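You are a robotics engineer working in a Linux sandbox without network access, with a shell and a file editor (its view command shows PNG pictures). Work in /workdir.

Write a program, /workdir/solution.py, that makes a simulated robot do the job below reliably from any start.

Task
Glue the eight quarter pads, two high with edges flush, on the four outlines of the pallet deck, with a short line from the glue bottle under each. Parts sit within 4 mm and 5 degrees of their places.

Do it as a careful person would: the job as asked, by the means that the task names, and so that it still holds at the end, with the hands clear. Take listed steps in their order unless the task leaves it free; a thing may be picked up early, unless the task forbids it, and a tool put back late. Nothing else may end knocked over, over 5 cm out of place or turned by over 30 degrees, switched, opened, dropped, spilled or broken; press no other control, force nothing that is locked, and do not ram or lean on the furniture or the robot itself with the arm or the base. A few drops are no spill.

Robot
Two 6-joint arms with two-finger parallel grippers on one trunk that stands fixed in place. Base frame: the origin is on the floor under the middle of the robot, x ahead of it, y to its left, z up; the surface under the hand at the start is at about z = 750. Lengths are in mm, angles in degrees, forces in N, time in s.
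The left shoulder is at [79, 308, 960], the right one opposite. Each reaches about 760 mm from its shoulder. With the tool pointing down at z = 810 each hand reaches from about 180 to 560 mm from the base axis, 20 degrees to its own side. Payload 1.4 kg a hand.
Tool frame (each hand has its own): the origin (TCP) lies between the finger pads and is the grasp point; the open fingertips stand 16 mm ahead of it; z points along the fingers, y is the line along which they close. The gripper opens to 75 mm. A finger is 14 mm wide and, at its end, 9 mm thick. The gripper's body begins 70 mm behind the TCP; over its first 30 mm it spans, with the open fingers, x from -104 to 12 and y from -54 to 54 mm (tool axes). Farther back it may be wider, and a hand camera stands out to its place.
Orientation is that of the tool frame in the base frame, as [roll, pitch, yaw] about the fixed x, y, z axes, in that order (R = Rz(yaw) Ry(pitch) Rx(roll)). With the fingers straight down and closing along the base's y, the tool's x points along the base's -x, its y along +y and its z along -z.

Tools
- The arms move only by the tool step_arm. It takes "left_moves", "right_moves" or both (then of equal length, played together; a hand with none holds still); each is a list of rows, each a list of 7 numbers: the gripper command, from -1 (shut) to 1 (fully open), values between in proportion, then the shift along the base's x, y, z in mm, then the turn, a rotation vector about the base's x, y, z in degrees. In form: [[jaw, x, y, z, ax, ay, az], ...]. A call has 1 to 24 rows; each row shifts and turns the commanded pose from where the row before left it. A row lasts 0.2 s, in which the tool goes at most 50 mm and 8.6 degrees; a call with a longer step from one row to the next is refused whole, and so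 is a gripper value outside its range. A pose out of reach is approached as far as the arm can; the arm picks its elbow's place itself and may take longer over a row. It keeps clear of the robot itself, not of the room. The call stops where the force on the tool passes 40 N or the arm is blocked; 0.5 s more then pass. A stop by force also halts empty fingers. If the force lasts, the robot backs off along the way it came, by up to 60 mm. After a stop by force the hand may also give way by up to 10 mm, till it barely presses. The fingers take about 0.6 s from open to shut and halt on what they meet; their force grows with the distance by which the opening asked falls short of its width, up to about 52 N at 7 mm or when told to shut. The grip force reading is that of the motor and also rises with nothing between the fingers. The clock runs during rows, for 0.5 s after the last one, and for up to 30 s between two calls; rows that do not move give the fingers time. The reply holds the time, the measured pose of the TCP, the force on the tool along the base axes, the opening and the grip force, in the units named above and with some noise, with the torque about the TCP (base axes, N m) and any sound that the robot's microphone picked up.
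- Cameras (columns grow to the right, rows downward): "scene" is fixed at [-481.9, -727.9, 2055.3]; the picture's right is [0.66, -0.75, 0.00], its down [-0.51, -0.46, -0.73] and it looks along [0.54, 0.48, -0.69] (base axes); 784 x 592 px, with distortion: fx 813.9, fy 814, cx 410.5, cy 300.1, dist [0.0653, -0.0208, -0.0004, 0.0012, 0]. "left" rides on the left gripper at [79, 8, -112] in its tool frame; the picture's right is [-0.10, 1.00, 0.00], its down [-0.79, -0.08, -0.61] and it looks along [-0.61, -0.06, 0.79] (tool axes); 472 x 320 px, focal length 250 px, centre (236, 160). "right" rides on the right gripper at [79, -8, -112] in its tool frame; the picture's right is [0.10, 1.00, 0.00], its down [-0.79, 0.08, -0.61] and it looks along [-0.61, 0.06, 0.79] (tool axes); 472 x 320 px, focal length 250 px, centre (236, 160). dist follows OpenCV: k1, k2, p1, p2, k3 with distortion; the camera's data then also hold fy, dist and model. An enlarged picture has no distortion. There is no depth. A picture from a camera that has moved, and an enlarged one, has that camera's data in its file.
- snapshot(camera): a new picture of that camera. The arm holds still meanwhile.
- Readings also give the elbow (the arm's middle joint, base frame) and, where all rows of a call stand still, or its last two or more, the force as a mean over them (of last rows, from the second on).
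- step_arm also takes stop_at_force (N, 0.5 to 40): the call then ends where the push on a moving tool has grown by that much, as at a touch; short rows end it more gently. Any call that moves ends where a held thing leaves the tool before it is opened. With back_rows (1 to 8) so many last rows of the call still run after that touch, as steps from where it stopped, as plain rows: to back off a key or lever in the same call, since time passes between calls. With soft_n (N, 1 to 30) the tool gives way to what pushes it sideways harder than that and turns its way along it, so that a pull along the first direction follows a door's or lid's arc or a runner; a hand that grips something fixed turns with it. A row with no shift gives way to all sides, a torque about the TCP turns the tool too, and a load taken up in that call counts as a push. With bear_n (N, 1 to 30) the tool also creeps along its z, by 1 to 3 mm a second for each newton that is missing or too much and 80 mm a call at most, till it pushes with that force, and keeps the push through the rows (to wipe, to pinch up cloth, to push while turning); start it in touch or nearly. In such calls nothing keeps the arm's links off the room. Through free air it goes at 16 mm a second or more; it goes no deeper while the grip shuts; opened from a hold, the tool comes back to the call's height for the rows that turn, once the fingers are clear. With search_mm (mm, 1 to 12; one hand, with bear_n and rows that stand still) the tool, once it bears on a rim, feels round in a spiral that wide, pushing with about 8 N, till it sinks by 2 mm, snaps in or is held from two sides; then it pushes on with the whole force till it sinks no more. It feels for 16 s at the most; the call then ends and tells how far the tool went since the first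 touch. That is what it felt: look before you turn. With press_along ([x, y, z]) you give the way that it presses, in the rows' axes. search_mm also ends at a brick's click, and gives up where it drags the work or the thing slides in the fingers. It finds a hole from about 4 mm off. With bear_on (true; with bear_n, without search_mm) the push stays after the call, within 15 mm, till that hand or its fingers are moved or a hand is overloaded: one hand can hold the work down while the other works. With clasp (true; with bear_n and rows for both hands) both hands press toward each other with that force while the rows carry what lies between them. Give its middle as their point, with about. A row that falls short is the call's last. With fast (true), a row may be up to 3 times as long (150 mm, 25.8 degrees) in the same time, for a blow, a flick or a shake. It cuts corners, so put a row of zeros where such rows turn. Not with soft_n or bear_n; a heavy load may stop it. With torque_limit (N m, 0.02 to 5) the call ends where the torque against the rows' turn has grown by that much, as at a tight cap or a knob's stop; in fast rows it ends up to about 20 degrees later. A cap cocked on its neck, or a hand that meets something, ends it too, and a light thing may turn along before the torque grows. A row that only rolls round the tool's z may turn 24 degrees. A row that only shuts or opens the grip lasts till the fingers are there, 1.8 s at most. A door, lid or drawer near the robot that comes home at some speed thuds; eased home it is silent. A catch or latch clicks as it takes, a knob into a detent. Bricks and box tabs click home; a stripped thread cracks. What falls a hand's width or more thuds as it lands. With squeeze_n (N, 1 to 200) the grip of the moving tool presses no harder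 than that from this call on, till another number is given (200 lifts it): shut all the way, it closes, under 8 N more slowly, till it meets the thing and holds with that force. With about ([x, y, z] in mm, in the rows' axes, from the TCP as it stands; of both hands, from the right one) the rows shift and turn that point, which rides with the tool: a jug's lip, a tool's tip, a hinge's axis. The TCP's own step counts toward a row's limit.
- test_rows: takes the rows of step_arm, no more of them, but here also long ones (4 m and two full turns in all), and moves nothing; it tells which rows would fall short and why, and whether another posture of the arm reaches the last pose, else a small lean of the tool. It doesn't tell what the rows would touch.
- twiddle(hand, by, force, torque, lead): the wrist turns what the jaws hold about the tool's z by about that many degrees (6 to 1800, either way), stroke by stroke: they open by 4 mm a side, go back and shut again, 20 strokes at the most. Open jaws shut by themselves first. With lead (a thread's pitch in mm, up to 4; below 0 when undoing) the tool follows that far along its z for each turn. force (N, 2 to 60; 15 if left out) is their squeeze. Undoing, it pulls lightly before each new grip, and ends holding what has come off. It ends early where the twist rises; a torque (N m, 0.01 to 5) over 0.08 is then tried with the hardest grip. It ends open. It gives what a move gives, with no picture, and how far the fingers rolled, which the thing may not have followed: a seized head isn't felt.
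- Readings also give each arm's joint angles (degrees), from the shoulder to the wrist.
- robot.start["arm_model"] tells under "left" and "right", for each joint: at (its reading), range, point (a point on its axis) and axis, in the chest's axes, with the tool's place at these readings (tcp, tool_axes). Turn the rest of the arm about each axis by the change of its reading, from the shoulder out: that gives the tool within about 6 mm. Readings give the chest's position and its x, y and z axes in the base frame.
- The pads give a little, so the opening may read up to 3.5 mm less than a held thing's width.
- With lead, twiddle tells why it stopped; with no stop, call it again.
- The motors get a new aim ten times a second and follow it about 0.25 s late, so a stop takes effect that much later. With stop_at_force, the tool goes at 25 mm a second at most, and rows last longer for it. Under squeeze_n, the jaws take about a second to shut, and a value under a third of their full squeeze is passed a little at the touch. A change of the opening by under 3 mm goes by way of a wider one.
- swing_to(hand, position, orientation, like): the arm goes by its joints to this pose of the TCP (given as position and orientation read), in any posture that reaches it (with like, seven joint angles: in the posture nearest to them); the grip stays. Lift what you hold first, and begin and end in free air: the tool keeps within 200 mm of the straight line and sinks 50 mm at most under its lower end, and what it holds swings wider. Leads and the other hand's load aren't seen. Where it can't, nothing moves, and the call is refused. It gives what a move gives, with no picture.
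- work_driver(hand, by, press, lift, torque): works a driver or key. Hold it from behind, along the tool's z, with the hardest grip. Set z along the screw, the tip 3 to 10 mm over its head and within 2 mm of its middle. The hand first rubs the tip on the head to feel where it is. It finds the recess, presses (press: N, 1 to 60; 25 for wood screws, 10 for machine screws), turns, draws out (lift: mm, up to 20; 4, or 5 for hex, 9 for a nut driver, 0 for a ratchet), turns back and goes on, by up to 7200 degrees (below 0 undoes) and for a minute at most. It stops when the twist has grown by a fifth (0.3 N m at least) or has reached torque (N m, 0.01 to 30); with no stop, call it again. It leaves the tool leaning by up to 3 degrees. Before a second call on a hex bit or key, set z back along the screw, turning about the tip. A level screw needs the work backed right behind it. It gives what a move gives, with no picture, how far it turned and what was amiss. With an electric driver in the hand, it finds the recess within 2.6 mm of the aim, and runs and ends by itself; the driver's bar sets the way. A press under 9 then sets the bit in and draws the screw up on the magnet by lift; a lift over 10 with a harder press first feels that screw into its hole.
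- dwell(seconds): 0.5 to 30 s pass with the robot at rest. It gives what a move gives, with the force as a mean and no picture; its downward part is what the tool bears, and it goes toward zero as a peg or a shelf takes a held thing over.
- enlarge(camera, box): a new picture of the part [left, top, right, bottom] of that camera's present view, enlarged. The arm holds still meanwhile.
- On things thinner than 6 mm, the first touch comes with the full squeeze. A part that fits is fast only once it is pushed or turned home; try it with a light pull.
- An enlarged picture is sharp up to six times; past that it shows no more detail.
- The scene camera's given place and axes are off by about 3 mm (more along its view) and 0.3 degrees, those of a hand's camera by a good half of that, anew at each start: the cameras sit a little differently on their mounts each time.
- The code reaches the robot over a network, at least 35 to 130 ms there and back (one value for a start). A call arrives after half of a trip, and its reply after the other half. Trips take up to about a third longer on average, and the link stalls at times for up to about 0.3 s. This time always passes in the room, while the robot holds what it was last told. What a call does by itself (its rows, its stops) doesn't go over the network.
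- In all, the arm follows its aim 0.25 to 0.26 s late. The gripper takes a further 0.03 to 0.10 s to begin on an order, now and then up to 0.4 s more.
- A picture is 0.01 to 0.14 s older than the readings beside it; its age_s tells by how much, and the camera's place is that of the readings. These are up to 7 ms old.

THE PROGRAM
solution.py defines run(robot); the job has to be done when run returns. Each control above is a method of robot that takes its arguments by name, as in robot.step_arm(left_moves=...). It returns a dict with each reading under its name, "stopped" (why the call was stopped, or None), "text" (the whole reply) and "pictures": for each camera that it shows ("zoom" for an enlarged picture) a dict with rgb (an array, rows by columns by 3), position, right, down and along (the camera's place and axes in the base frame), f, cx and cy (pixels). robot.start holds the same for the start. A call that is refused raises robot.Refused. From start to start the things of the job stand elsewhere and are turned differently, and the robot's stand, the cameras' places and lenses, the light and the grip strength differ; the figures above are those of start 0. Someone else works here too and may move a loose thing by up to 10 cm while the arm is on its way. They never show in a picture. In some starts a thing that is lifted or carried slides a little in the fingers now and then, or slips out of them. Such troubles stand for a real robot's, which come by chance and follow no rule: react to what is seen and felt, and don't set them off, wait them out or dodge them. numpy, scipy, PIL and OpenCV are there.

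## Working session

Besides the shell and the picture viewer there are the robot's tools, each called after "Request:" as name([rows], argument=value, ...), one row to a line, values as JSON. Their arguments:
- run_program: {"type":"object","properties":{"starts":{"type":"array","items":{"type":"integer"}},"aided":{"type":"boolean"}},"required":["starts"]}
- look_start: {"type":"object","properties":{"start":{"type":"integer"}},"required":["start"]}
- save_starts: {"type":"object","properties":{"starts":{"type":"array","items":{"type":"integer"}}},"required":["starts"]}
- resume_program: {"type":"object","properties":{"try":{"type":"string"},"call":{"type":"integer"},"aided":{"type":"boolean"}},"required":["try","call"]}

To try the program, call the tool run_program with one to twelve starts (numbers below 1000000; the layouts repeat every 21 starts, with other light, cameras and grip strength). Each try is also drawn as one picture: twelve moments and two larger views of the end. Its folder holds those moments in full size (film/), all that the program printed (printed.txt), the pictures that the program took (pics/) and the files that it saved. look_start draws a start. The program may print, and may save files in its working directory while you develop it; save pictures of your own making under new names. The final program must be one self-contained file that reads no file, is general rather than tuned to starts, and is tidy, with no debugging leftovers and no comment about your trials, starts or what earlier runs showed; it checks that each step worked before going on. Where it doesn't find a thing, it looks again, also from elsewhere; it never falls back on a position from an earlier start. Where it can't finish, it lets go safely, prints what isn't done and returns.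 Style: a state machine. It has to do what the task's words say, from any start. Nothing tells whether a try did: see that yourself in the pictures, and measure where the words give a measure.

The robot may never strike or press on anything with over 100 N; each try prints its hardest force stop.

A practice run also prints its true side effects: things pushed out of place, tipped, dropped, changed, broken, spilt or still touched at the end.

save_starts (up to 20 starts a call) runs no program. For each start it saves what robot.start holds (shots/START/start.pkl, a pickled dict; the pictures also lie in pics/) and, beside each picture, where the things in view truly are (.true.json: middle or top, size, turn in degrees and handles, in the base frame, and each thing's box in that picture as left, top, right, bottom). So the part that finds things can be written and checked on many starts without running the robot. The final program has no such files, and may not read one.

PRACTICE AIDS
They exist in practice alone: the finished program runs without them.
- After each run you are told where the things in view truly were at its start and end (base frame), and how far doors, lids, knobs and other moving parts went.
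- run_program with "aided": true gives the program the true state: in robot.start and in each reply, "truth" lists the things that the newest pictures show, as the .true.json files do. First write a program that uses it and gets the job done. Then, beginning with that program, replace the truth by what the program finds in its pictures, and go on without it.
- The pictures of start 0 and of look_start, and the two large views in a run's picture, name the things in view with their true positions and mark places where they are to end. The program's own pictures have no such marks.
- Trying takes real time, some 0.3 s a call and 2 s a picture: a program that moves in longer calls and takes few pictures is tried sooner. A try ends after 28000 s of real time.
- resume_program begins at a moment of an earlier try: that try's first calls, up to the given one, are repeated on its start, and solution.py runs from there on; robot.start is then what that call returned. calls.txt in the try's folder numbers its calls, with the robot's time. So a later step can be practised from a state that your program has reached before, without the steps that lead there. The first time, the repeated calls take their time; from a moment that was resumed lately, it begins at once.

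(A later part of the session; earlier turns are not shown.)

```bash
cd /workdir; sed -n 55,135p src/20_vision.py; cat src/30_arm.py
```

```text
        return mask

    def sample(self, image, pixels):
        grid = pixels.reshape(-1, pixels.shape[-2], 2).astype(np.float32)
        return cv2.remap(image, grid, None, cv2.INTER_LINEAR).reshape(pixels.shape[:-1] + image.shape[2:])

    def shows(self, points, mask=None):
        return self.sample(self.free if mask is None else mask, self.pixels(points)) > 0

    def cardboard(self):
        """From -1 to 1 for each pixel: how much it looks like a lit cardboard top."""
        rgb = cv2.GaussianBlur(self.rgb, (0, 0), 0.8)
        amount = orange(rgb)
        tinted = amount > 0.35 * rgb[..., 0] + 5
        bright = np.percentile(amount[tinted], 92) if tinted.any() else 255.0
        return (np.clip((amount / bright - 0.35) * 5, 0, 1) * tinted * 2 - 1).astype(np.float32)


def orange(rgb):
    return rgb[..., 0] - rgb[..., 2]


# Each of the next five rates every place along colour profiles that cross an edge outwards
# (two samples a pixel); zero means "not here".

def printed_line(profiles):
    level = np.log(profiles[..., 0] + 5)
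    dip = np.minimum(level[:, :-12], level[:, 12:]) - level[:, 6:-6]
    tinted = orange(profiles) > 0.3 * profiles[..., 0] + 5
    return dip * (dip > 0.03) * tinted[:, :-12] * tinted[:, 12:]


def cardboard_edge(profiles):
    amount = orange(profiles)
    inside = amount[:, 3:-9]
    drop = inside - amount[:, 9:-3]
    sharp = (drop > 0.13 * inside + 3) & (amount[:, :-12] > 0.55 * amount.max(1, keepdims=True))
    sharp &= amount[:, :-12] > 0.3 * profiles[:, :-12, 0] + 5
    passed = np.cumsum((np.cumsum(sharp, 1) > 0) & ~sharp, 1) > 0
    return drop * (sharp & ~passed)


def cardboard_end(profiles):
    amount = orange(profiles)
    drop = amount[:, 4:-8] - amount[:, 8:-4]
    return drop * (drop > 0.12 * amount[:, 4:-8] + 2.5)


def faint_edge(profiles):
    level = np.log(profiles + 8)
    step = norm(level[:, 8:-4] - level[:, 4:-8], axis=-1)
    return np.sqrt(step) * (step > 0.05)


def label_edge(profiles):
    level = profiles.mean(-1)
    rise = level[:, 9:-3] - level[:, 3:-9]
    return rise * (rise > 0.2 * level[:, 3:-9] + 4) / (level[:, :-12] + 30)


def measure(view, pose, edges, reach):
    """For the edges found within `reach` pixels: how far off they lie, and how a twist moves them."""
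    at = view.pixels(apply(pose, edges.points))
    along = view.pixels(apply(pose, edges.points + 0.1 * edges.along)) - at
    along /= norm(along, axis=1, keepdims=True) + 1e-9
    across = along[:, ::-1] * [1, -1]
    out = view.pixels(apply(pose, edges.points + 0.1 * edges.outward)) - at
    across *= np.sign((across * out).sum(1, keepdims=True))
    steps = np.arange(-reach - 3, reach + 3.1, 0.5)
    grid = at[:, None] + steps[:, None] * across[:, None]
    profiles = sum(view.sample(view.rgb, grid + k * along[:, None]) for k in (-1.5, 0, 1.5)) / 3
    response = edges.respond(cv2.GaussianBlur(profiles, (7, 1), 1.2))
    steps = steps[6:-6]
    peak = (response * np.exp(-0.5 * (steps / reach) ** 2)).argmax(1)
    near = response * (np.abs(np.arange(len(steps)) - peak[:, None]) <= 4)
    weight = np.maximum(near - 0.5 * near.max(1, keepdims=True), 0)
    found = (weight.sum(1) > 0) & (peak > 0) & (peak < len(steps) - 1)
    offset = (weight * steps).sum(1) / (weight.sum(1) + 1e-9)
    moved = view.pixels(apply(pose @ twist(np.eye(6) * 0.01), edges.points))
    slope = ((moved - at) * across).sum(-1).T / 0.01
    return offset[found], slope[found]

# ------------------------------------------------------------------------------------------ arms

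OPEN = 75.0
SHOULDER = np.eye(6)[1]
ROW_GRAIN = np.repeat([0.1, 0.01], 3)      # the robot rounds the numbers of a row to these
# A thing to hold: balls that cover it and its weight's middle (in its own frame), and how to grip it.
Load = namedtuple("Load", "balls weight middle width squeeze")
LOADS = {
    "pad": Load(np.array([(x, y, 0, 15) for x in (-38, -13, 13, 38) for y in (-14, 14)]), 0.2, (0, 0, 0), 53.0, 30.0),
    "bottle": Load(np.array([(0, 0, 9, 9), (0, 0, 24, 16), *[(0, 0, z, 23) for z in range(45, 126, 20)]]),
                   1.7, (0, 0, 80), 42.0, 200.0),
    "deck": Load(np.zeros((0, 4)), 2.2, (0, 0, 0), 53.0, 45.0),
}
Sighting = namedtuple("Sighting", "arm reading rising deck doubt")   # the deck in the camera's frame


class Arm:
    """One arm. The poses given to it and by it are true ones, as far as it is calibrated."""

    # Its errors: the joints' zeros, their sag and their play, the camera's mount, the arm's stand.
    USUAL = np.r_[[0] * 6, 0, 0.04, 0, 0.1, 0.2, 0, 0.12, [0.05] * 5, [0] * 12]
    DOUBT = np.r_[1.0, 1.0, 1.0, 2.5, 1.5, 2.5, 0.01, 0.04, 0.04, 0.3, 0.3, 0.01, [0.05] * 6,
                  [2.0] * 3, [0.2] * 3, 4.0, 4.0, 2.0, 0.6, 0.6, 0.01]

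    def __init__(self, robot, hand):
        self.robot, self.hand = robot, hand
        self.side = 1 if hand == "left" else -1
        self.motors = self.chain = Chain(self.side)
        self.errors = self.USUAL.copy()
        self.reply = robot.start
        self.aim = self.read_pose()
        self.mount = inv(self.aim) @ camera_pose(robot.start["pictures"][hand])
        self.adrift = False                  # whether the robot has changed that aim by itself
        self.lead = np.zeros(6)              # what the joints' aims need beyond their friction
        self.rising = np.zeros(6, int)       # the way each joint went last
        self.slack = np.zeros(6)             # how much of its friction each joint's aim has taken up
        self.jaw = OPEN
        self.holding = None                  # a key of LOADS
        self.in_hand = None                  # its pose in the tool frame
        self.taken_from = None               # its pose before it was lifted
        self.mishaps = []                    # the poses at which something went wrong
        self.rest = self.motors.stand @ turn(Z, 60.0 * self.side) @ shift(250.0, 0.0, 60.0) @ pointing(20.0)

    # -- readings

    def read_pose(self):
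        pose = shift(*self.reply[f"{self.hand}_position"])
        pose[:3, :3] = Rotation.from_euler("xyz", self.reply[f"{self.hand}_orientation"], degrees=True).as_matrix()
        return pose

    def deviation(self, reading, rising, errors):
        """What to add to the motors' readings to get the true joint angles."""
        return errors[:6] + errors[6:12] * self.motors.weight_moments(reading) - errors[12:18] * (2 * rising - 1)

    def tool_and_camera(self, reading, rising, errors):
        tool = Chain(self.side, errors[24:]).forward(reading + self.deviation(reading, rising, errors))
        return tool, tool @ self.mount @ twist(errors[18:24])

    @property
    def q(self):
        reading = self.motors.inverse(self.read_pose())
        return reading + self.deviation(reading, self.rising, self.errors)

    @property
    def pose(self):
        return self.chain.forward(self.q)

    @property
    def limits(self):
        return JOINT_RANGE + self.errors[:6]

    @property
    def opening(self):
        return self.reply[f"{self.hand}_gripper_width"]

    def look(self):
        picture = self.robot.snapshot(camera=self.hand)["pictures"][self.hand]
        reading = self.motors.inverse(self.read_pose())
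        tool, camera = self.tool_and_camera(reading, self.rising, self.errors)
        body = shape_of(block(np.eye(4), (-104, 12), (-54, 54), (-100, -70)))
        fingers = [apply(tool, finger(sign, self.opening)) for sign in (-1, 1)]
        view = View(picture, camera, [apply(tool, body), shape_of(SHELF)], fingers)
        view.reading, view.tool = reading, tool
        return view

    def effort(self, poses, opening, solids):
        """A cost for each pose that grows near the joints' limits and the solids; inf where it can't be."""
        q = self.chain.inverse(poses)
        margin = np.minimum(q - self.limits[0], self.limits[1] - q).min(-1)
        cost = np.full(margin.shape, np.inf)
        within = margin > 3
        if within.any():
            q = q[within]
            room = self.chain.clearance(q, opening, solids)
            near = (poses[within][:, X, 3] < 320) & (room > 0)
            room[near] = np.minimum(room[near], self.motors.guard_gap(q[near] - self.errors[:6], min(opening, 56)))
            strain = 30 * np.exp(-margin[within] / 7) + 40 * np.exp((JOINT_RANGE[0, 2] - q[:, 2]) / 12)
            cost[within] = np.where(room > 0, 25 * np.exp(-np.abs(room) / 5) + strain, np.inf)
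        return cost + 30 * likeness(poses, self.mishaps)

    # -- motion

    def send(self, steps, **options):
        """Play the steps; long ones are split into rows."""
        parts = np.maximum(norm(steps[:, :3], axis=1) / 49, norm(steps[:, 3:], axis=1) / 8.4).astype(int) + 1
        gone = np.round(np.cumsum(np.repeat(steps / parts[:, None], parts, 0), 0) / ROW_GRAIN)
        rows = [[2 * self.jaw / OPEN - 1, *row] for row in (np.diff(gone, axis=0, prepend=0) * ROW_GRAIN).tolist()]
        while rows:
            try:
                self.reply = self.robot.step_arm(**{f"{self.hand}_moves": rows[:24]}, **options)
            except self.robot.Refused as refusal:
                raise Trouble(f"a move was refused: {refusal}") from None
            if self.reply["stopped"]:
                self.aim, self.adrift = self.read_pose(), True
                raise Trouble(f"the {self.hand} arm was stopped: {self.reply['stopped']}")
            short = re.search(r"out of reach.*?row (\d+).*?short by ([\d.]+) mm and ([\d.]+)", self.reply["text"])
            played = int(short[1]) if short else 24      # a row that falls short is a call's last
            for row in rows[:played]:
                self.move_aim(row[1:])
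            if short:
                self.take_back(float(short[2]), float(short[3]))
            rows = rows[played:]

    def move_aim(self, step):
        turned = twist([0, 0, 0, *step[3:]]) @ self.aim
        turned[:3, 3] = self.aim[:3, 3] + step[:3]
        self.aim = turned

    def take_back(self, millimetres, degrees):
        """Where a row falls short by so much, the robot puts its aim back to what it can reach."""
        reached = self.motors.forward(self.motors.inverse(self.read_pose()) + self.slack + self.lead)
        step = step_between(self.aim, reached).reshape(2, 3)
        self.move_aim((step * np.minimum(1, np.c_[[millimetres, degrees]] / (norm(step, axis=1, keepdims=True) + 1e-9))).ravel())
        if millimetres > 12 or degrees > 8:
            raise Trouble(f"a pose is out of the {self.hand} arm's reach")

    def aim_at(self, angles):
        """Take the motors' aims through these joint angles, and give the arm time to get there."""
        poses = np.concatenate([self.aim[None], self.motors.forward(np.clip(angles, *JOINT_RANGE))])
        self.send(np.vstack([step_between(poses[:-1], poses[1:]), np.zeros((1, 6))]))

    def paced(self, path, speed):
        """Joint angles along a path, one set for each row: `speed` mm a row, eased at both ends."""
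        poses = self.chain.forward(path)
        steps = step_between(poses[:-1], poses[1:])
        turns = np.maximum(norm(steps[:, 3:], axis=1), np.abs(np.diff(path, axis=0)).max(1))
        cost = np.maximum(norm(steps[:, :3], axis=1) / speed, turns / min(7.5, speed / 4))
        gone = np.r_[0, np.cumsum(cost + 1e-9)]
        rows = np.arange(int(gone[-1]) + (3 if gone[-1] > 1 else 2))
        shares = np.cumsum(np.minimum(1, np.minimum((rows + 1) / 1.8, (len(rows) - rows) / 2.8)))
        return np.stack([np.interp(shares / shares[-1] * gone[-1], gone, joint) for joint in path.T], -1)

    def follow(self, path, speed, push=None, at=(0, 0, 0)):
        """Go along a path of joint angles, with the aims led ahead by what friction and load take.
        `push` is the force to exert at the point `at` of the tool frame, where the move touches."""
        rows, last = self.paced(path, speed), self.q
        rising = []
        for q in rows:
            moves = np.abs(q - last) > 0.03
            self.rising = np.where(moves, q > last, self.rising)
            last = np.where(moves, q, last)
            rising.append(self.rising)
        rising = np.array(rising)
        aims = rows - self.deviation(rows - self.errors[:6], rising, self.errors) + (2 * rising - 1) * JOINT_FRICTION
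        if self.holding:
            load = LOADS[self.holding]
            aims += self.chain.give(rows, (0, 0, load.weight), apply(self.in_hand, [load.middle])[0])
        if push is not None:
            aims += self.chain.give(rows, push, at)
        self.slack = (2 * self.rising - 1) * JOINT_FRICTION
        self.aim_at(aims + self.lead)
        if push is None and self.adrift:
            self.aim, self.adrift = self.motors.forward(aims[-1] + self.lead + self.q - rows[-1]), False
        elif push is None:
            self.lead = np.clip(self.lead + 0.7 * np.clip(rows[-1] - self.q, -0.8, 0.8), -1.6, 1.6)

    def line(self, *goals, speed=20.0, **contact):
        """Move the tool straight to one pose after the other."""
        shares = np.linspace(0, 1, 16)[:, None]
        poses = [a @ twist(shares * untwist(inv(a) @ b)) for a, b in zip((self.pose, *goals), goals)]
        self.follow(np.clip(self.chain.inverse(np.concatenate(poses)), *self.limits), speed, **contact)

    def settle(self, goal, within):
        """Make up for what the last move fell short of its goal."""
        for _ in range(3):
            if norm(step_between(self.pose, goal)[:3]) > within:
                self.line(goal, speed=8.0)

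    def approach(self, goal):
        """Stop with the fingertips just above what they are to grip."""
        self.line(raised(goal, 32.0))
        self.settle(raised(goal, 32.0), 2.0)

    def descend(self, goal):
        """Bring the open fingers straight down round it."""
        self.line(goal, speed=10.0)
        if self.pose[Z, 3] > goal[Z, 3] + 8:
            raise Trouble("the fingers don't get down")
        self.settle(goal, 3.0)

    def dip(self, height):
        """The turn of the shoulder that lowers the tool by so much."""
        return np.degrees(height / (apart(self.pose, self.chain.stand) - 20))

    def above(self, goal, height):
        """The pose from which the shoulder alone lowers the tool to the goal."""
        return self.chain.forward(self.chain.inverse(goal) - self.dip(height) * SHOULDER)

    def nudge(self, turns, share, steps=1):
        """Turn joints a little, taking up that share of their friction. A joint that is to stand
        still has its aim put in the middle of its friction, so that it doesn't creep."""
        slack = np.where(turns * self.slack > 0, self.slack, share * np.sign(turns) * JOINT_FRICTION)
        start = self.motors.inverse(self.aim) + slack - self.slack
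        self.rising, self.slack = np.where(turns, turns > 0, self.rising), slack
        self.aim_at(start + np.linspace(1 / steps, 1, steps)[:, None] * turns)

    def trims(self, goal):
        """The turns of the shoulder and of the wrist that lead to a goal close by, and the wrist's share of the way."""
        joints, needs = np.eye(6)[[1, 3, 4, 5]], [X, Y, Z, 5]
        effects = step_between(self.pose[None], self.chain.forward(self.q + 0.01 * joints))[:, needs] / 0.01
        turns = np.linalg.solve(effects.T, step_between(self.pose, goal)[needs])
        return turns[0], turns[1:] @ joints[1:], norm(turns[1:] @ effects[1:])

    def line_up(self, goal, height, within):
        """Stop so high above a goal close by, where the shoulder alone would lower the tool to it."""
        for attempt in range(8):
            drop, wrist, miss = self.trims(goal)
            drop -= self.dip(height)
            drop *= abs(drop) > self.dip(0.4 * height)
            if miss < within + 0.08 * attempt and not drop and not self.slack[[0, 2]].any():
                break
            if self.reply[f"{self.hand}_force"][Z] > 14:
                raise Trouble("the hand bears on something")
            wrist *= np.abs(wrist) > [0, 0, 0, 0.08, 0.12, 0.45]
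            self.nudge(0.75 * wrist + 0.8 * drop * SHOULDER, 0.7)

    def touch_down(self, goal):
        """Lower the tool by the shoulder alone, till it is at the goal or gets no lower."""
        for _ in range(3):
            drop = self.trims(goal)[0]
            self.nudge((max(drop, 0.0) + self.dip(1.5)) * SHOULDER, 1.0, 2)
            if not self.dip(0.7) < self.trims(goal)[0] < drop - self.dip(0.4) and self.trims(goal)[0] < self.dip(2.5):
                break

    def lift_off(self, height):
        """Raise the tool so far from where it is, by the shoulder alone, however hard it bears down."""
        strain = self.motors.inverse(self.aim) - self.motors.inverse(self.read_pose()) - self.slack - self.lead
        self.nudge(-(self.dip(height) + max(strain @ SHOULDER, 0.0)) * SHOULDER, 1.0)

    def press(self, force):
        """Bear straight down on what the tool touches."""
        self.aim_at(self.motors.inverse(self.aim) + self.chain.give(self.q[None], (0, 0, -force), (0, 0, 0)))

    def travel(self, goal, solids, speed=45.0):
        """Go to a pose by the lowest way that clears the solids."""
        start, end = self.q, np.clip(self.chain.inverse(goal), *self.limits)
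        u = np.linspace(0, 1, 61)
        across = self.chain.forward(start + np.clip((u[:, None] - 0.12) / 0.76, 0, 1) * (end - start))
        arch = np.clip(np.minimum(u, 1 - u) / 0.22, 0, 1)
        least_lack, way, balls = np.inf, None, None
        if self.holding:
            balls = LOADS[self.holding].balls
            balls = np.c_[apply(self.in_hand, balls[:, :3]), balls[:, 3]]
        for height in (0, 25, 50, 80, 120, 170, 230):
            path = np.clip(self.chain.inverse(raised(across, height * arch)), *self.limits)
            room = self.chain.clearance(path, max(self.jaw, self.opening), solids, balls)
            lack = (np.minimum(14, np.minimum(room[0] + 80 * u, room[-1] + 80 * (1 - u)) - 1) - room).max()
            if lack < least_lack - 1:
                least_lack, way = lack, path
            if lack <= 0:
                break
        if least_lack > 12:
            raise Trouble(f"no free way for the {self.hand} arm")
        self.follow(way, speed)
        if np.abs(self.q - way[-1]).max() > 2.5:
            self.line(goal)

    def grip(self, opening, squeeze=25.0):
        self.jaw = opening
        self.send(np.zeros((2, 6)), squeeze_n=squeeze)

    def take_hold(self, thing, pose, slack=2.5):
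        """Shut the fingers on a thing, which is at that pose."""
        self.grip(0.0, LOADS[thing].squeeze)
        if not -5 < self.opening - LOADS[thing].width < slack:
            raise Trouble(f"the fingers shut to {self.opening:.0f} mm, not on the {thing}")
        self.holding, self.in_hand, self.taken_from = thing, inv(self.pose) @ pose, pose

    def look_at_hold(self):
        view = self.look()
        if self.opening < 35:
            raise Trouble(f"the {self.holding} has left the fingers")
        return view

    def tool_for(self, pose):
        """The tool's pose that puts the held thing at that pose."""
        return pose @ inv(self.in_hand)

    def let_go(self, opening):
        self.holding = self.in_hand = None
        self.grip(opening)
        if self.opening < opening - 6:
            raise Trouble("the fingers don't open")

    def wait(self, seconds):
        self.reply = self.robot.dwell(seconds=float(np.clip(seconds, 0.5, 30)))


def calibrate(arms, sightings, deck):
    """Fit the arms' errors and the deck's pose to sightings of the deck; returns that pose."""
    arms = [arm for arm in arms if any(sighting.arm is arm for sighting in sightings)]
    floor = np.diag([0.5, 0.5, 0.4, 0.08, 0.08, 0.08]) ** 2

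    def unpack(x):
        return deck @ flat(x[0], x[1], 0.0, x[2]), x[3:].reshape(len(arms), -1)

    def residuals(x):
        pose, scores = unpack(x)
        parts = [x[3:]]
        for arm, score in zip(arms, scores):
            readings, rising, seen, doubt = map(np.array, zip(*[s[1:] for s in sightings if s.arm is arm]))
            _, cameras = arm.tool_and_camera(readings, rising, Arm.USUAL + score * Arm.DOUBT)
            error = untwist(inv(cameras @ seen) @ pose)
            error = np.linalg.solve(np.linalg.cholesky(doubt + floor), error[..., None]).ravel()
            parts.append(error / (1 + (error / 6) ** 2) ** 0.25)
        return np.concatenate(parts)

    start = np.r_[0, 0, 0, np.ravel([(arm.errors - Arm.USUAL) / Arm.DOUBT for arm in arms])]
    deck, scores = unpack(least_squares(residuals, start, ftol=1e-4).x)
    for arm, score in zip(arms, scores):
        arm.errors = Arm.USUAL + score * Arm.DOUBT
        arm.chain = Chain(arm.side, arm.errors[24:])
    return deck
```

```bash
cd /workdir; cat src/40_plan.py | sed -n 1,400p
```

```text
# ------------------------------------------------------------------------------- the bench, plans

PICK_HOVER, LAY_HOVER, BOTTLE_HOVER, GLUE_HOVER = 55.0, 45.0, 75.0, 22.0
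BOTTLE_STANDOFF = 60.0
CAREFUL = 24.0           # a cost up to which a pick is a sure thing
BOTTLE_GRIP = 100.0      # the height of the grip above the bottle's tip
LINE = 60.0              # the length of a line of glue
HOOK_DEPTH = 14.0        # how far below its top a fingertip hooks a pad
LONGEST_HAUL = 58.0      # how far one end of the deck may be drawn out; its middle goes less than 5 cm
NEAR_EDGE = shift(0.0, -DECK[Y], -2 * DECK[Z])     # in the deck's frame
DRAG = 0.5               # the share of a pressing fingertip's way that a pad follows
LOOK_TILTS = (-15, 0, 15, 30)     # with the first, the camera looks almost straight down
ENDS = turn(Z, np.array([0.0, 180.0]))     # a pad can be taken from either end

# Doubts about the deck's pose: from anywhere, from over a spot, and from near where it was last seen.
LOST = (6.0, 6.0, 3.0, 1.0, 1.0, 2.0)
ROUGH = (2.0, 2.0, 1.2, 0.25, 0.25, 0.4)
LEVEL = (1.5, 1.5, 0.3, 0.08, 0.08, 0.2)
KNOWN = (0.5, 0.8, 0.12, 0.04, 0.04, 0.12)

# Ways to hold a pad: the tool's poses in the pad's frame, a cost for each, and the opening to use.
Grips = namedtuple("Grips", "poses costs opening")


def laying_grips():
    """Square grips near the pad's middle, with which it can be laid exactly."""
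    tilt, back = combinations((0, -10, -20, 10, 20, 28, 35), (0, -20, 12, 24))
    costs = 0.3 * np.abs(tilt) + 0.012 * tilt ** 2 + 0.015 * back ** 2 + 20 * (back < 0)
    return Grips(shift(-back, 0.0, 6.0) @ pointing(tilt), costs, 68.0)


def fetching_grips():
    """Grips that only bring a pad nearer. For more reach they may be slanted, askew or at its very end."""
    tilt, back, roll, yaw = combinations((-20, 0, 15, 28, 36, 42, 47, 51), (-20, 0, 12, 24, 34, 42), (0, -9, 9, -15, 15), (0, -16, 16))
    poses = turn(Z, yaw) @ turn(X, roll) @ pointing(tilt)
    lowest = apply(poses, np.vstack([finger(sign, 70.0)[:4] for sign in (-1, 1)]))[..., Z].min(1)
    z = 5 - PAD[Z] - lowest - np.abs(roll) / 4 + 0.8 * np.maximum(tilt - 42, 0) * (roll == 0)
    y = (8 * poses[:, X, Z] * poses[:, X, Y] + (2.5 - z) * poses[:, Z, Y]) / poses[:, Y, Y]
    poses = shift(-back, y, z) @ poses
    bite = PAD[X] - np.abs(apply(poses, [(0, -28, 9), (0, 28, 9)])[..., X]).max(1)
    costs = 0.1 * np.abs(tilt) + 0.02 * np.maximum(tilt - 35, 0) ** 2 + 0.6 * np.abs(roll) + np.abs(yaw)
    keep = (bite > 10) & (roll * yaw >= 0) & ((yaw == 0) | (tilt > 20))
    return Grips(poses[keep], (costs + 40 * np.exp(-bite / 10))[keep], OPEN)


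LAYING, FETCHING = laying_grips(), fetching_grips()


@dataclass(eq=False)
class Loose:
    """A pad on the bench."""
    pose: np.ndarray
    seen_from: float     # the distance at which its pose was measured
    hits: int = 1
    tried: tuple = ()    # the tool's poses in the attempts on it that failed

    def reluctance(self, tools):
        """A cost for doing again what has failed."""
        return 10.0 * len(self.tried) + 25 * likeness(tools, self.tried)


@dataclass(eq=False)
class Spot:
    """An outline and what stands on it; poses are in the deck's frame."""
    place: np.ndarray
    pads: list
    glued_at: float = -np.inf
    drawn_at: float = None
    strokes: int = 0
    white: float = 0.0   # the area of glue seen on it

    def add(self, pad):
        self.pads.append(pad)
        self.glued_at, self.strokes, self.white = -np.inf, 0, 0

    def surface(self, layer=None):
        return raised(self.place, 2 * PAD[Z] * (len(self.pads) if layer is None else layer))


# A pad's move: `grip` is the tool in the pad's frame; it goes to `spot`, or else to `goal` on the bench.
Move = namedtuple("Move", "cost arm pad start grip goal spot")
Pull = namedtuple("Pull", "cost arm pad start end force way length")
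Gluing = namedtuple("Gluing", "cost arm grip take strokes")      # strokes: spot, start, end
Haul = namedtuple("Haul", "cost arm spot grip goal")             # grip: the tool in the deck's frame


def overlap(pad, other):
    return distance(apply(pad, [(-24, 0, 0), (0, 0, 0), (24, 0, 0)]), [Solid(other, PAD)]).min() < 12


def nearer_end(pad, like):
    """A pad's pose, taken from the end that makes it most like another."""
    return pad @ ENDS[int(pad[:3, X] @ like[:3, X] < 0)]


def shelf_gap(deck, spot):
    """The room between the robot's shelf and the stack that is to stand on a spot."""
    return distance(apply(deck @ spot.surface(2), rim(PAD, 1.0)[0]), [SHELF]).min(-1)


def propped(deck, slope, rise=0.0):
    """The deck sloping up from its near edge, which is on the jig's floor or so far above it."""
    return levelled(deck @ NEAR_EDGE, DECK_TOP - 2 * DECK[Z] + rise) @ turn(X, slope) @ inv(NEAR_EDGE)


def ground(top):
    return block(np.eye(4), (-1000, 1500), (-1500, 1500), (0, top))


def grip_efforts(arm, pads, grips, hover, solids):
    """The effort for each pad pose, end and grip, at the pad and above it."""
    tools = pads[..., None, None, :, :] @ ENDS[:, None] @ grips.poses
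    cost = arm.effort(tools, grips.opening, solids)
    fine = np.isfinite(cost)
    cost[fine] = np.maximum(cost[fine], arm.effort(raised(tools[fine], hover), grips.opening, solids))
    return cost


def some(grips, which):
    return Grips(grips.poses[which], grips.costs[which], grips.opening)


def fingertip_strokes(pad, way, arm):
    """Tool poses from which the shut fingers can draw a pad along `way`, hooked behind one of its
    sides or else pressing on its top; for each, how far it can take the pad and how askew it acts."""
    lean, tilt, spin = combinations((0, -12, 12, -26, 26), (0, 20, 33, 42, 49, 55, 60, 65), (0, -70, 70, -88, 88, -105, 105))
    turned = turn(Z, heading(pad[:3, 3] - arm.chain.stand[:3, 3]) + lean) @ pointing(tilt) @ turn(Z, spin)
    sections = np.vstack([finger(sign, 0.0)[:12] for sign in (-1, 1)]).reshape(2, 3, 4, 3)
    points = apply(turned, np.linspace(sections[:, :-1], sections[:, 1:], 9).reshape(-1, 3))
    lowest, every = points[np.arange(len(points)), points[..., Z].argmin(1)], np.arange(len(points))
    local = way @ pad[:3, :3]
    sides = [*[(x, y * PAD[Y], 0, y) for x in (-38, -18, 0, 18, 38) for y in (-1, 1)], (-PAD[X], 0, -1, 0), (PAD[X], 0, 1, 0)]
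    for x, y, *normal in [*sides, *product((-34, -12, 12, 34), (-15, 0, 15), [0], [0])]:
        contact, outward = apply(pad, [(x, y, PAD[Z])])[0], pad[:3, :2] @ normal
        if outward @ way < -0.6:
            below = points[..., Z] < lowest[:, None, Z] + HOOK_DEPTH + 2
            places = contact + 5 * outward - points[every, np.where(below, points @ outward, np.inf).argmin(1)]
            places[:, Z] = contact[Z] - HOOK_DEPTH - lowest[:, Z]
            askew = 0.15 * abs(x * local[Y] - y * local[X]) + 25 * (1 + outward @ way)
            yield shift(*places.T) @ turned, np.inf, askew + 0.08 * tilt
        elif not outward.any():
            ahead = ((PAD[:2] - [x, y] * np.sign(local[:2])) / (np.abs(local[:2]) + 1e-6)).min()
            yield shift(*(contact - lowest).T) @ turned, (ahead - 20) / (1 / DRAG - 1), 12 + 0.08 * tilt


class Bench:
    """What is known of the things, and the plans that follow from it."""

    def __init__(self, deck, arms):
        self.deck, self.arms = deck, arms
        self.frame = levelled(deck, TABLE)
        self.spots = [Spot(shift(x, y), []) for x, y in OUTLINES]
        self.loose = []
        self.bottle = None
        self.card_end = 55.0
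        self.daring = CAREFUL     # the most that a pick may cost

    @property
    def bearer(self):
        """The arm that holds the bottle, if any."""
        return next((arm for arm in self.arms if arm.holding == "bottle"), None)

    # -- what stands in the way

    def surroundings(self):
        """The robot's shelf and what lines the work top: racks left, stock right, the card behind."""
        far = [x for x, y, _ in apply(inv(self.frame), [pad.pose[:3, 3] for pad in self.sure_pads()] or np.zeros((0, 3)))
               if x > -50 and y > 250]
        self.card_end = min([self.card_end, *[x - 90 for x in far]])
        return [SHELF,
                block(self.frame, (-1000, -435), (-130, 150), (0, 110)),
                block(self.frame, (-1000, -450), (105, 200), (0, 138)),
                block(self.frame, (485, 1200), (-60, 700), (0, 180)),
                block(self.frame @ shift(y=266.0) @ turn(X, -20.0), (-1000, self.card_end), (0, 200), (0, 290))]

    def jig(self):
        """The jig with the deck in it."""
        corners = np.vstack([apply(inv(self.frame) @ self.deck, rim(DECK, 300.0)[0]), (-160, -114, -3), (160, 114, 0)])
        return block(self.frame, *np.array([corners.min(0), corners.max(0)]).T - [[0], [0], [2]])

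    def stacks(self, layers=0, but=None):
        heights = [(spot, max(len(spot.pads), layers)) for spot in self.spots if spot is not but]
        return [Solid(self.deck @ raised(spot.place, n * PAD[Z]), PAD * [1, 1, n]) for spot, n in heights if n]

    def holder(self, with_bottle=True):
        if self.bottle is None:
            return []
        solids = [column(self.bottle, 30, TABLE, HOLDER_RIM), Solid(levelled(self.bottle, TABLE), np.array([0, 0, 8.0]), 46)]
        return solids + [column(self.bottle, BOTTLE_RADIUS, TABLE, HOLDER_FLOOR + BOTTLE_LENGTH)] * with_bottle

    def standing_bottle(self):
        return self.holder(not self.bearer)[2:]

    def solids(self, but=None, layers=0, with_bottle=True):
        return (self.surroundings() + self.holder(with_bottle) + self.stacks(layers, but)
                + [Solid(pad.pose, PAD) for pad in self.loose if pad is not but])

    def airways(self):
        """The solids for a journey, which keeps above the loose pads wherever they may lie."""
        top = HOLDER_FLOOR + BOTTLE_LENGTH if self.bottle is None else TABLE + 2 * PAD[Z] + 5
        return self.surroundings() + self.holder(not self.bearer) + self.stacks() + [ground(top)]

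    # -- where the pads are

    def note(self, view, hidden=()):
        """Bring the loose pads up to date with a picture."""
        hidden = [*hidden, *[shape_of(solid) for solid in self.stacks() + self.standing_bottle()]]
        fresh = [pose for pose in find_pads(view, self.frame, self.deck, hidden) if self.on_top(pose, 0.0)]
        mask, cardboard = view.without(hidden), view.cardboard()
        for pad in list(self.loose):
            span = norm(pad.pose[:3, 3] - view.eye) ** 2 / (view.eye[Z] - TABLE)
            match = [k for k, pose in enumerate(fresh) if overlap(pose, pad.pose)]
            top = apply(pad.pose, np.c_[combinations((-38, 0, 38), (-16, 16)).T, [PAD[Z]] * 6])
            if match:
                pose = fresh.pop(match[0])
                pad.hits += 1
                if span < pad.seen_from or span < 500:
                    pad.pose, pad.seen_from = pose, span
            elif span < 900 and view.shows(top, mask).all() and view.sample(cardboard, view.pixels(top)).mean() < 0:
                self.loose.remove(pad)
        self.loose += [Loose(pose, norm(pose[:3, 3] - view.eye) ** 2 / (view.eye[Z] - TABLE)) for pose in fresh]

    def sight(self, view, spot, deck, hidden=(), doubt=ROUGH):
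        """The deck near a guess, as a picture shows it round a spot; None if the picture is at odds with that."""
        fit = self.track_deck(view, spot.place, deck, hidden, doubt)
        return fit.pose if fit.found >= 0.45 * fit.shown - 5 else None

    def find_deck_again(self, view, guesses, doubt):
        """Take the deck to be where it fits a picture best; returns whether it does fit."""
        fits, before = [], self.deck
        for self.deck in guesses:
            fits.append(self.track_deck(view, np.eye(4), self.deck, (), doubt))
        fit = max(fits, key=lambda fit: fit.found)
        fits = fit.found >= max(60, 0.55 * fit.shown)
        self.deck = fit.pose if fits else before
        return fits

    def track_deck(self, view, place, deck, hidden, doubt):
        """Fit the deck by its edges, its outlines and the pads laid so far; `doubt` holds at a place on it."""
        def model(frame):
            groups = by_contrast(view, frame, flat_edges(view, frame, apply(local, points), normals, None, masks[0]))
            for other in self.spots:
                if other.pads:
                    edges = top_edges(view, frame, local @ other.pads[-1], masks[len(other.pads)])
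                    groups += [by_contrast(view, frame, edges)[0], foot_edges(view, frame, local @ other.place, beside)]
                else:
                    groups.append(outline_edges(view, frame, local @ other.place, masks[0]))
            return groups

        local, (points, normals) = inv(place), rim(DECK, 5.0, 5.0)
        masks = [self.clear_above(view, layer, hidden) for layer in range(3)]
        laid = [shape_of(Solid(self.deck @ pad, PAD - 0.7)) for other in self.spots for pad in other.pads]
        beside = view.without(laid, masks[2], margin=0)
        fit = track(view, deck @ place, model, doubt, (8, 5, 3, 2, 2))
        return fit._replace(pose=fit.pose @ local)

    def clear_above(self, view, layer, hidden=()):
        """The part of a picture in which nothing stands before so many layers of pads."""
        taller = [Solid(self.deck @ pad, PAD + 0.5) for spot in self.spots for pad in spot.pads[layer:]]
        return view.without([*hidden, *map(shape_of, taller + self.standing_bottle())])

    def on_top(self, poses, margin):
        local = (inv(self.frame) @ poses)[..., :2, 3]
        low, high = np.array(BENCH).T
        return ((local > low + margin) & (local < high - margin)).all(-1)

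    def sure_pads(self):
        return [pad for pad in self.loose if pad.hits > 1 or pad.seen_from < 350]

    def openings(self):
        """The places still to be filled, as spot and layer, the lower layer first."""
        return [(spot, layer) for layer in (0, 1) for spot in self.spots if len(spot.pads) <= layer]

    # -- plans for the pads

    def lay_costs(self, spot, layer):
        """For each arm, end and laying grip."""
        pad = self.deck @ raised(spot.surface(layer), PAD[Z])
        solids = self.solids(but=spot) + [stack._replace(radius=8.0) for stack in self.stacks(layer + 1, spot)]
        costs = np.array([grip_efforts(arm, pad, LAYING, LAY_HOVER, solids) for arm in self.arms]) + LAYING.costs
        return costs + (np.inf if shelf_gap(self.deck, spot) < 0 else 0)

    def pick_efforts(self, poses, but, layers, grips, bearer=None):
        """For each arm, pose of the pad, end and grip, while `bearer` holds the bottle out of the way."""
        solids = self.solids(but, layers, with_bottle=not bearer) + [self.jig()]
        busy = np.full(poses.shape[:-2] + (len(ENDS), len(grips.poses)), np.inf)
        return np.array([busy if arm is bearer else grip_efforts(arm, poses, grips, PICK_HOVER, solids) for arm in self.arms])

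    def pick_costs(self, pad, layers, grips, extra=0.0, bearer=None):
        """For each arm, end and grip; inf where that is more than is dared."""
        costs = self.pick_efforts(pad.pose, pad, layers, grips, bearer) + extra
        costs += 25 * likeness(pad.pose @ ENDS[:, None] @ grips.poses, pad.tried)
        return np.where(costs < self.daring, costs + 10 * len(pad.tried), np.inf)

    def fetch_costs(self, pad, bearer=None):
        return self.pick_costs(pad, 0, FETCHING, FETCHING.costs, bearer)

    def matches(self):
        """The best moves that take pads straight to the places still to be filled: one list entry
        for each opening, None where no pad is handy."""
        openings, pads = self.openings(), self.sure_pads()
        picks = {layer: [self.pick_costs(pad, layer + 1, LAYING) for pad in pads] for layer in {layer for _, layer in openings}}
        table = []
        for spot, layer in openings:
            lay = self.lay_costs(spot, layer)
            table.append([])
            for pad, pick in zip(pads, picks[layer]):
                total = pick.min(1) + lay.min(1)
                a, g = np.unravel_index(total.argmin(), total.shape)
                goal = raised(spot.surface(layer), PAD[Z]) @ ENDS[lay[a, :, g].argmin()]
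                start = pad.pose @ ENDS[pick[a, :, g].argmin()]
                table[-1].append(Move(total[a, g], self.arms[a], pad, start, LAYING.poses[g], goal, spot))
        costs = [[min(move.cost, 2e4 / (1 + layer)) for move in row] for row, (_, layer) in zip(table, openings)]
        moves = [None] * len(openings)
        for row, col in zip(*linear_sum_assignment(np.reshape(costs, (len(openings), len(pads))))):
            if np.isfinite(table[row][col].cost):
                moves[row] = table[row][col]
        return moves

    def free_places(self, but=None):
        """Poses on the bench with room for a pad and for the fingers round it."""
        x, y, yaw = combinations(*[np.arange(low + 25, high, 25.0) for low, high in BENCH], (0, 45, 90, 135))
        places = self.frame @ flat(x, y, PAD[Z], yaw)
        edge = apply(places, rim(PAD, 25.0)[0] - [0, 0, 10])
        free = distance(edge, self.solids(but=but) + [self.jig()]).min(1) > 24
        return places[free & (apply(inv(self.frame), edge)[..., Y].min(1) > BENCH[Y][0])]

    def prospects(self, places, pad, spot, layer):
        """For each place on the bench, the cost of getting a pad from there to the spot: straight
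        or, if no arm that can lay it there can get at it now, by one more fetch."""
        lays = self.lay_costs(spot, layer).min(1)
        best = np.unique(np.argsort(lays)[:, :3 if self.daring == CAREFUL else 8])
        picks = self.pick_efforts(places, pad, layer + 1, some(LAYING, best)).min(2)
        costs = np.where(picks < 0.6 * self.daring, picks + lays[:, None, best], np.inf).min((0, 2))
        able = np.isfinite(lays.min(1))
        if self.daring > CAREFUL and self.fetch_costs(pad)[able].min() > 2 * CAREFUL:
            plain = some(FETCHING, FETCHING.costs < 12)
            picks = (self.pick_efforts(places, pad, 0, plain) + plain.costs)[able].min((0, 2, 3))
            costs = np.minimum(costs, np.where(picks < 1.5 * CAREFUL, picks + 70, np.inf))
        return costs

    def fetch(self, pad, spot, bearer):
        """The best move of a pad to a place on the bench from which it can go on to the spot."""
        picks = self.fetch_costs(pad, bearer)
        if not np.isfinite(picks.min()):
            return None
        places = self.free_places(pad)
        onward = self.prospects(places, pad, spot, len(spot.pads))
        places, onward = places[np.isfinite(onward)], onward[np.isfinite(onward)]
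        moves, solids = [], self.solids(but=pad) + [self.jig()]
        for arm, pick in zip(self.arms, picks):
            for g in np.argsort(pick.min(0))[:8]:
                if np.isfinite(pick[:, g].min()) and len(places):
                    total = grip_efforts(arm, places, some(FETCHING, [g]), PICK_HOVER, solids)[..., 0]
                    total += (3 * pick[:, g].min() + onward + 0.02 * apart(places, pad.pose))[:, None]
                    k, end = np.unravel_index(total.argmin(), total.shape)
                    start = pad.pose @ ENDS[pick[:, g].argmin()]
                    moves.append(Move(total[k, end], arm, pad, start, FETCHING.poses[g], places[k] @ ENDS[end], None))
        return cheapest(moves)

    def awkwardness(self, poses, pad, bearer):
        """How hard a pad would be to fetch in each of these poses."""
        costs = self.pick_efforts(poses, pad, 0, FETCHING, bearer) + FETCHING.costs
        return np.minimum(costs.min((0, 2, 3)), 100.0)

    def pull(self, pad, bearer):
        """The best stroke that draws a pad along, on a straight way to where it is easier to fetch."""
        solids = self.solids(but=pad, with_bottle=not bearer) + [self.jig()]
        arms = [arm for arm in self.arms if arm is not bearer]
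        ways, lengths = turn(Z, np.arange(0, 360, 20.0))[:, :3, X], np.array([0, 15, 30, 50, 70, 95, 125, 160.0])
        poses = shift(*np.moveaxis(lengths[:, None, None] * ways, -1, 0)) @ pad.pose
        gaps = distance(apply(poses, rim(PAD, 15.0)[0] - [0, 0, 10]), solids).min(-1)
        free = np.logical_and.accumulate((gaps >= np.minimum(12, gaps[0] - 1)) & self.on_top(poses, 25.0))
        free &= np.any([apart(poses, arm.chain.stand) < apart(pad.pose, arm.chain.stand) - 1 for arm in arms], 0)
        gains = np.zeros(free.shape)
        gains[free] = self.awkwardness(pad.pose[None], pad, bearer) - self.awkwardness(poses[free], pad, bearer)
        gains += 10 * len(pad.tried) * free - 0.1 * lengths[:, None]
        pulls = []
        for n in np.argsort(-gains.max(0)):
            if gains[:, n].max() > 5 and len({tuple(pull.way) for pull in pulls}) < 3:
                pulls += self.strokes(arms, pad, ways[n], lengths[gains[:, n].argmax()], gains[:, n].max(), solids)
        return cheapest(pulls)

    @staticmethod
    def strokes(arms, pad, way, length, gain, solids):
        """The strokes that take a pad so far along a way, or a part of it."""
        pulls, solids = [], solids + [ground(TABLE - 4)]
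        for arm in arms:
            for starts, most, askew in fingertip_strokes(pad.pose, way, arm):
                efforts = arm.effort(starts, 0.0, solids + [Solid(pad.pose, PAD - 9)])
                fine = np.flatnonzero(np.isfinite(efforts))
                starts, efforts, askew = starts[fine], efforts[fine], askew[fine]
                efforts = np.maximum(efforts, arm.effort(raised(starts, 30.0), 0.0, solids))
                for part in np.unique(np.minimum([18, 40, 65, 90], min(length, most))) if len(fine) and most > 8 else ():
                    ends = shift(*way * (part + 10 if np.isinf(most) else part / DRAG)) @ starts
                    efforts = np.maximum(efforts, arm.effort(ends, 0.0, solids))
                    cost = efforts + askew + pad.reluctance(starts) - gain - 15 * part / length
                    k = cost.argmin()
                    if np.isfinite(cost[k]):
```

```bash
cd /workdir; cat src/40_plan.py | sed -n 401,530p
```

```text
                        pulls.append(Pull(cost[k], arm, pad, starts[k], ends[k], 2.0 * np.isfinite(most), way, part))
        return pulls

    def next_task(self, wet):
        """What to do next, given the spots with wet glue: a Move, a Pull, a Gluing, a Haul or nothing."""
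        for self.daring, layers in ((CAREFUL, 1), (np.inf, 1), (CAREFUL, 2), (np.inf, 2)):
            moves = dict(zip(self.openings(), self.matches()))
            next_up = {spot: move for (spot, layer), move in moves.items()
                       if layer == len(spot.pads) and (move or np.isfinite(self.lay_costs(spot, layer).min()))}
            ready = [next_up[spot] for spot in wet if next_up.get(spot)]
            due = {spot: move for spot, move in next_up.items() if len(spot.pads) < layers} or next_up
            lacking = [spot for spot in due if not due[spot]]
            promised = [move.pad for move in moves.values() if move]
            idle = [pad for pad in self.sure_pads() if pad not in promised and len(pad.tried) < 6]
            shielded = [pad for pad in idle if self.bottle is not None and apart(pad.pose, self.bottle) < 175]
            if self.bearer:
                task = self.preparation(lacking, shielded, self.bearer)
            elif ready:
                task = ready[0]
            else:
                task = self.preparation(lacking, idle)
                task = self.clearing(lacking, shielded, task) or task or self.gluing([spot for spot in due if due[spot]])
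            if task:
                return task
        return None if self.bearer else self.haul()

    def preparation(self, spots, pads, bearer=None):
        """A move or a pull that makes one of the pads handy for one of the spots."""
        for spot in spots:
            move = cheapest([self.fetch(pad, spot, bearer) for pad in pads])
            if move:
                return move
        return cheapest([self.pull(pad, bearer) for pad in pads if spots and np.isinf(self.fetch_costs(pad, bearer).min())])

    def clearing(self, spots, pads, otherwise):
        """A way to lift the bottle out, if that lets the other arm get at a pad which it could hardly move else."""
        if isinstance(otherwise, Move) or (otherwise and (otherwise.pad not in pads or otherwise.length > 25)):
            return None
        pads = [pad for pad in pads if self.fetch_costs(pad).min() > 50]
        tasks = [(self.preparation(spots, pads, arm), arm) for arm in self.arms]
        return cheapest(plan._replace(cost=plan.cost + 3 * task.cost * isinstance(task, Pull))
                        for task, arm in tasks if task for plan in self.bottle_plans([arm], []))

    def putting_aside(self, arm, grip):
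        """The best place on the bench for the pad that an arm holds."""
        places = self.free_places()
        cost = grip_efforts(arm, places, Grips(grip[None], None, OPEN), PICK_HOVER, self.solids() + [self.jig()])[..., 0]
        cost += 0.05 * apart(places, arm.pose)[:, None]
        k, end = np.unravel_index(cost.argmin(), cost.shape)
        return cheapest([Move(cost[k, end], arm, None, None, grip, places[k] @ ENDS[end], None)])

    # -- plans for the deck, where the robot's shelf hangs over an outline

    def deck_at(self, length, end):
        """The deck with one end (-1 or 1) drawn so far away from the robot, and the other half as far."""
        way = flat(0.0, 0.75 * length, 0.0, end * np.degrees(length / (4 * DECK[X])))
        return propped(self.frame @ NEAR_EDGE @ way @ inv(NEAR_EDGE), PROPPED)

    def haul(self):
        """The best way to draw the deck clear of the shelf, with one of its far stacks for a handle."""
        covered = min((spot for spot, _ in self.openings()), key=lambda spot: shelf_gap(self.deck, spot))
        if shelf_gap(self.deck, covered) > 2:
            return None
        goals = [self.deck_at(length, np.sign(covered.place[X, 3])) for length in np.linspace(20, LONGEST_HAUL, 9)]
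        goal, hauls = next((goal for goal in goals if shelf_gap(goal, covered) > 18), goals[-1]), []
        for arm, spot in product(self.arms, [spot for spot in self.spots if spot.pads and spot.place[Y, 3] > 0]):
            pads = np.array([self.deck, goal]) @ spot.pads[-1]
            grips = spot.pads[-1] @ ENDS[:, None] @ LAYING.poses
            cost = grip_efforts(arm, pads, LAYING, PICK_HOVER, self.solids(but=spot)).max(0)
            cost += LAYING.costs + 0.5 * np.abs(grips[..., X, 3])
            hauls.append(Haul(cost.min(), arm, spot, grips.reshape(-1, 4, 4)[cost.argmin()], goal))
        return cheapest(hauls)

    # -- plans for the glue

    def gluing(self, spots):
        """The best way to take the bottle and draw a line on as many of these spots as one grip allows."""
        if self.bottle is None:
            return None
        return cheapest(plan for plan in self.bottle_plans(self.arms, spots) if plan.strokes)

    def bottle_plans(self, arms, spots):
        headings = turn(Z, np.arange(0, 360, 10.0))
        solids = self.solids(with_bottle=False)
        for arm, tilt in product(arms, (30, 40, 50, 60)):
            grip = shift(z=BOTTLE_GRIP) @ pointing(tilt)

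            def best_heading(tips, standoffs=0.0):
                tools = tips[:, None] @ headings @ grip @ shift(z=standoffs)
                twisted = np.abs(arm.chain.inverse(tools[0])[:, 4:] - [90, 0]) @ [0.3, 0.1]
                cost = arm.effort(tools, OPEN, solids).max(0) + twisted
                return cost.min(), headings[cost.argmin()]

            tip = shift(*self.bottle[:3, 3])
            cost, facing = best_heading(raised(tip, np.array([0, BOTTLE_HOVER, 0])), [[0], [0], [-BOTTLE_STANDOFF]])
            strokes = []
            for spot in spots:
                lane = (0, 10, -10)[spot.strokes % 3]
                ends = self.deck @ spot.surface() @ shift(np.array([-LINE, LINE]) / 2, lane)
                ends = shift(*ends[np.argsort(-apart(ends, arm.chain.stand)), :3, 3].T)
                effort, way = best_heading(np.concatenate([ends, raised(ends, GLUE_HOVER)]))
                cost += min(effort, 1000)
                if np.isfinite(effort):
                    strokes.append((spot, *(ends @ way)))
            yield Gluing(cost + 0.5 * abs(tilt - 42), arm, grip, tip @ facing, strokes)

    # -- places to look from

    def viewpoints(self, arm, target, spans, tilts=LOOK_TILTS):
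        """Tool poses that put a point in the free part of the picture, their joint angles and effort."""
        bearing, tilt, span = combinations(np.arange(0, 360, 15), tilts, spans)
        poses = flat(*target[:3, 3], bearing) @ pointing(tilt) @ shift(0.42 * span - 79, 0.0, 112 - 0.91 * span)
        cost = arm.effort(raised(poses, -15.0), OPEN, self.airways()) + arm.effort(poses, OPEN, self.airways())
        sight = np.linspace(target[:3, 3] + [0, 0, 35], apply(poses, [(79, 0, -112)])[:, 0], 12)
        keep = (cost < 40) & (distance(sight, [SHELF] + self.standing_bottle()).min(0) > 10)
        return poses[keep], arm.chain.inverse(poses[keep]), (cost + 0.1 * span + 0.3 * np.abs(tilt))[keep]


def cheapest(plans):
    return min((plan for plan in plans if plan and np.isfinite(plan.cost)), key=lambda plan: plan.cost, default=None)
```

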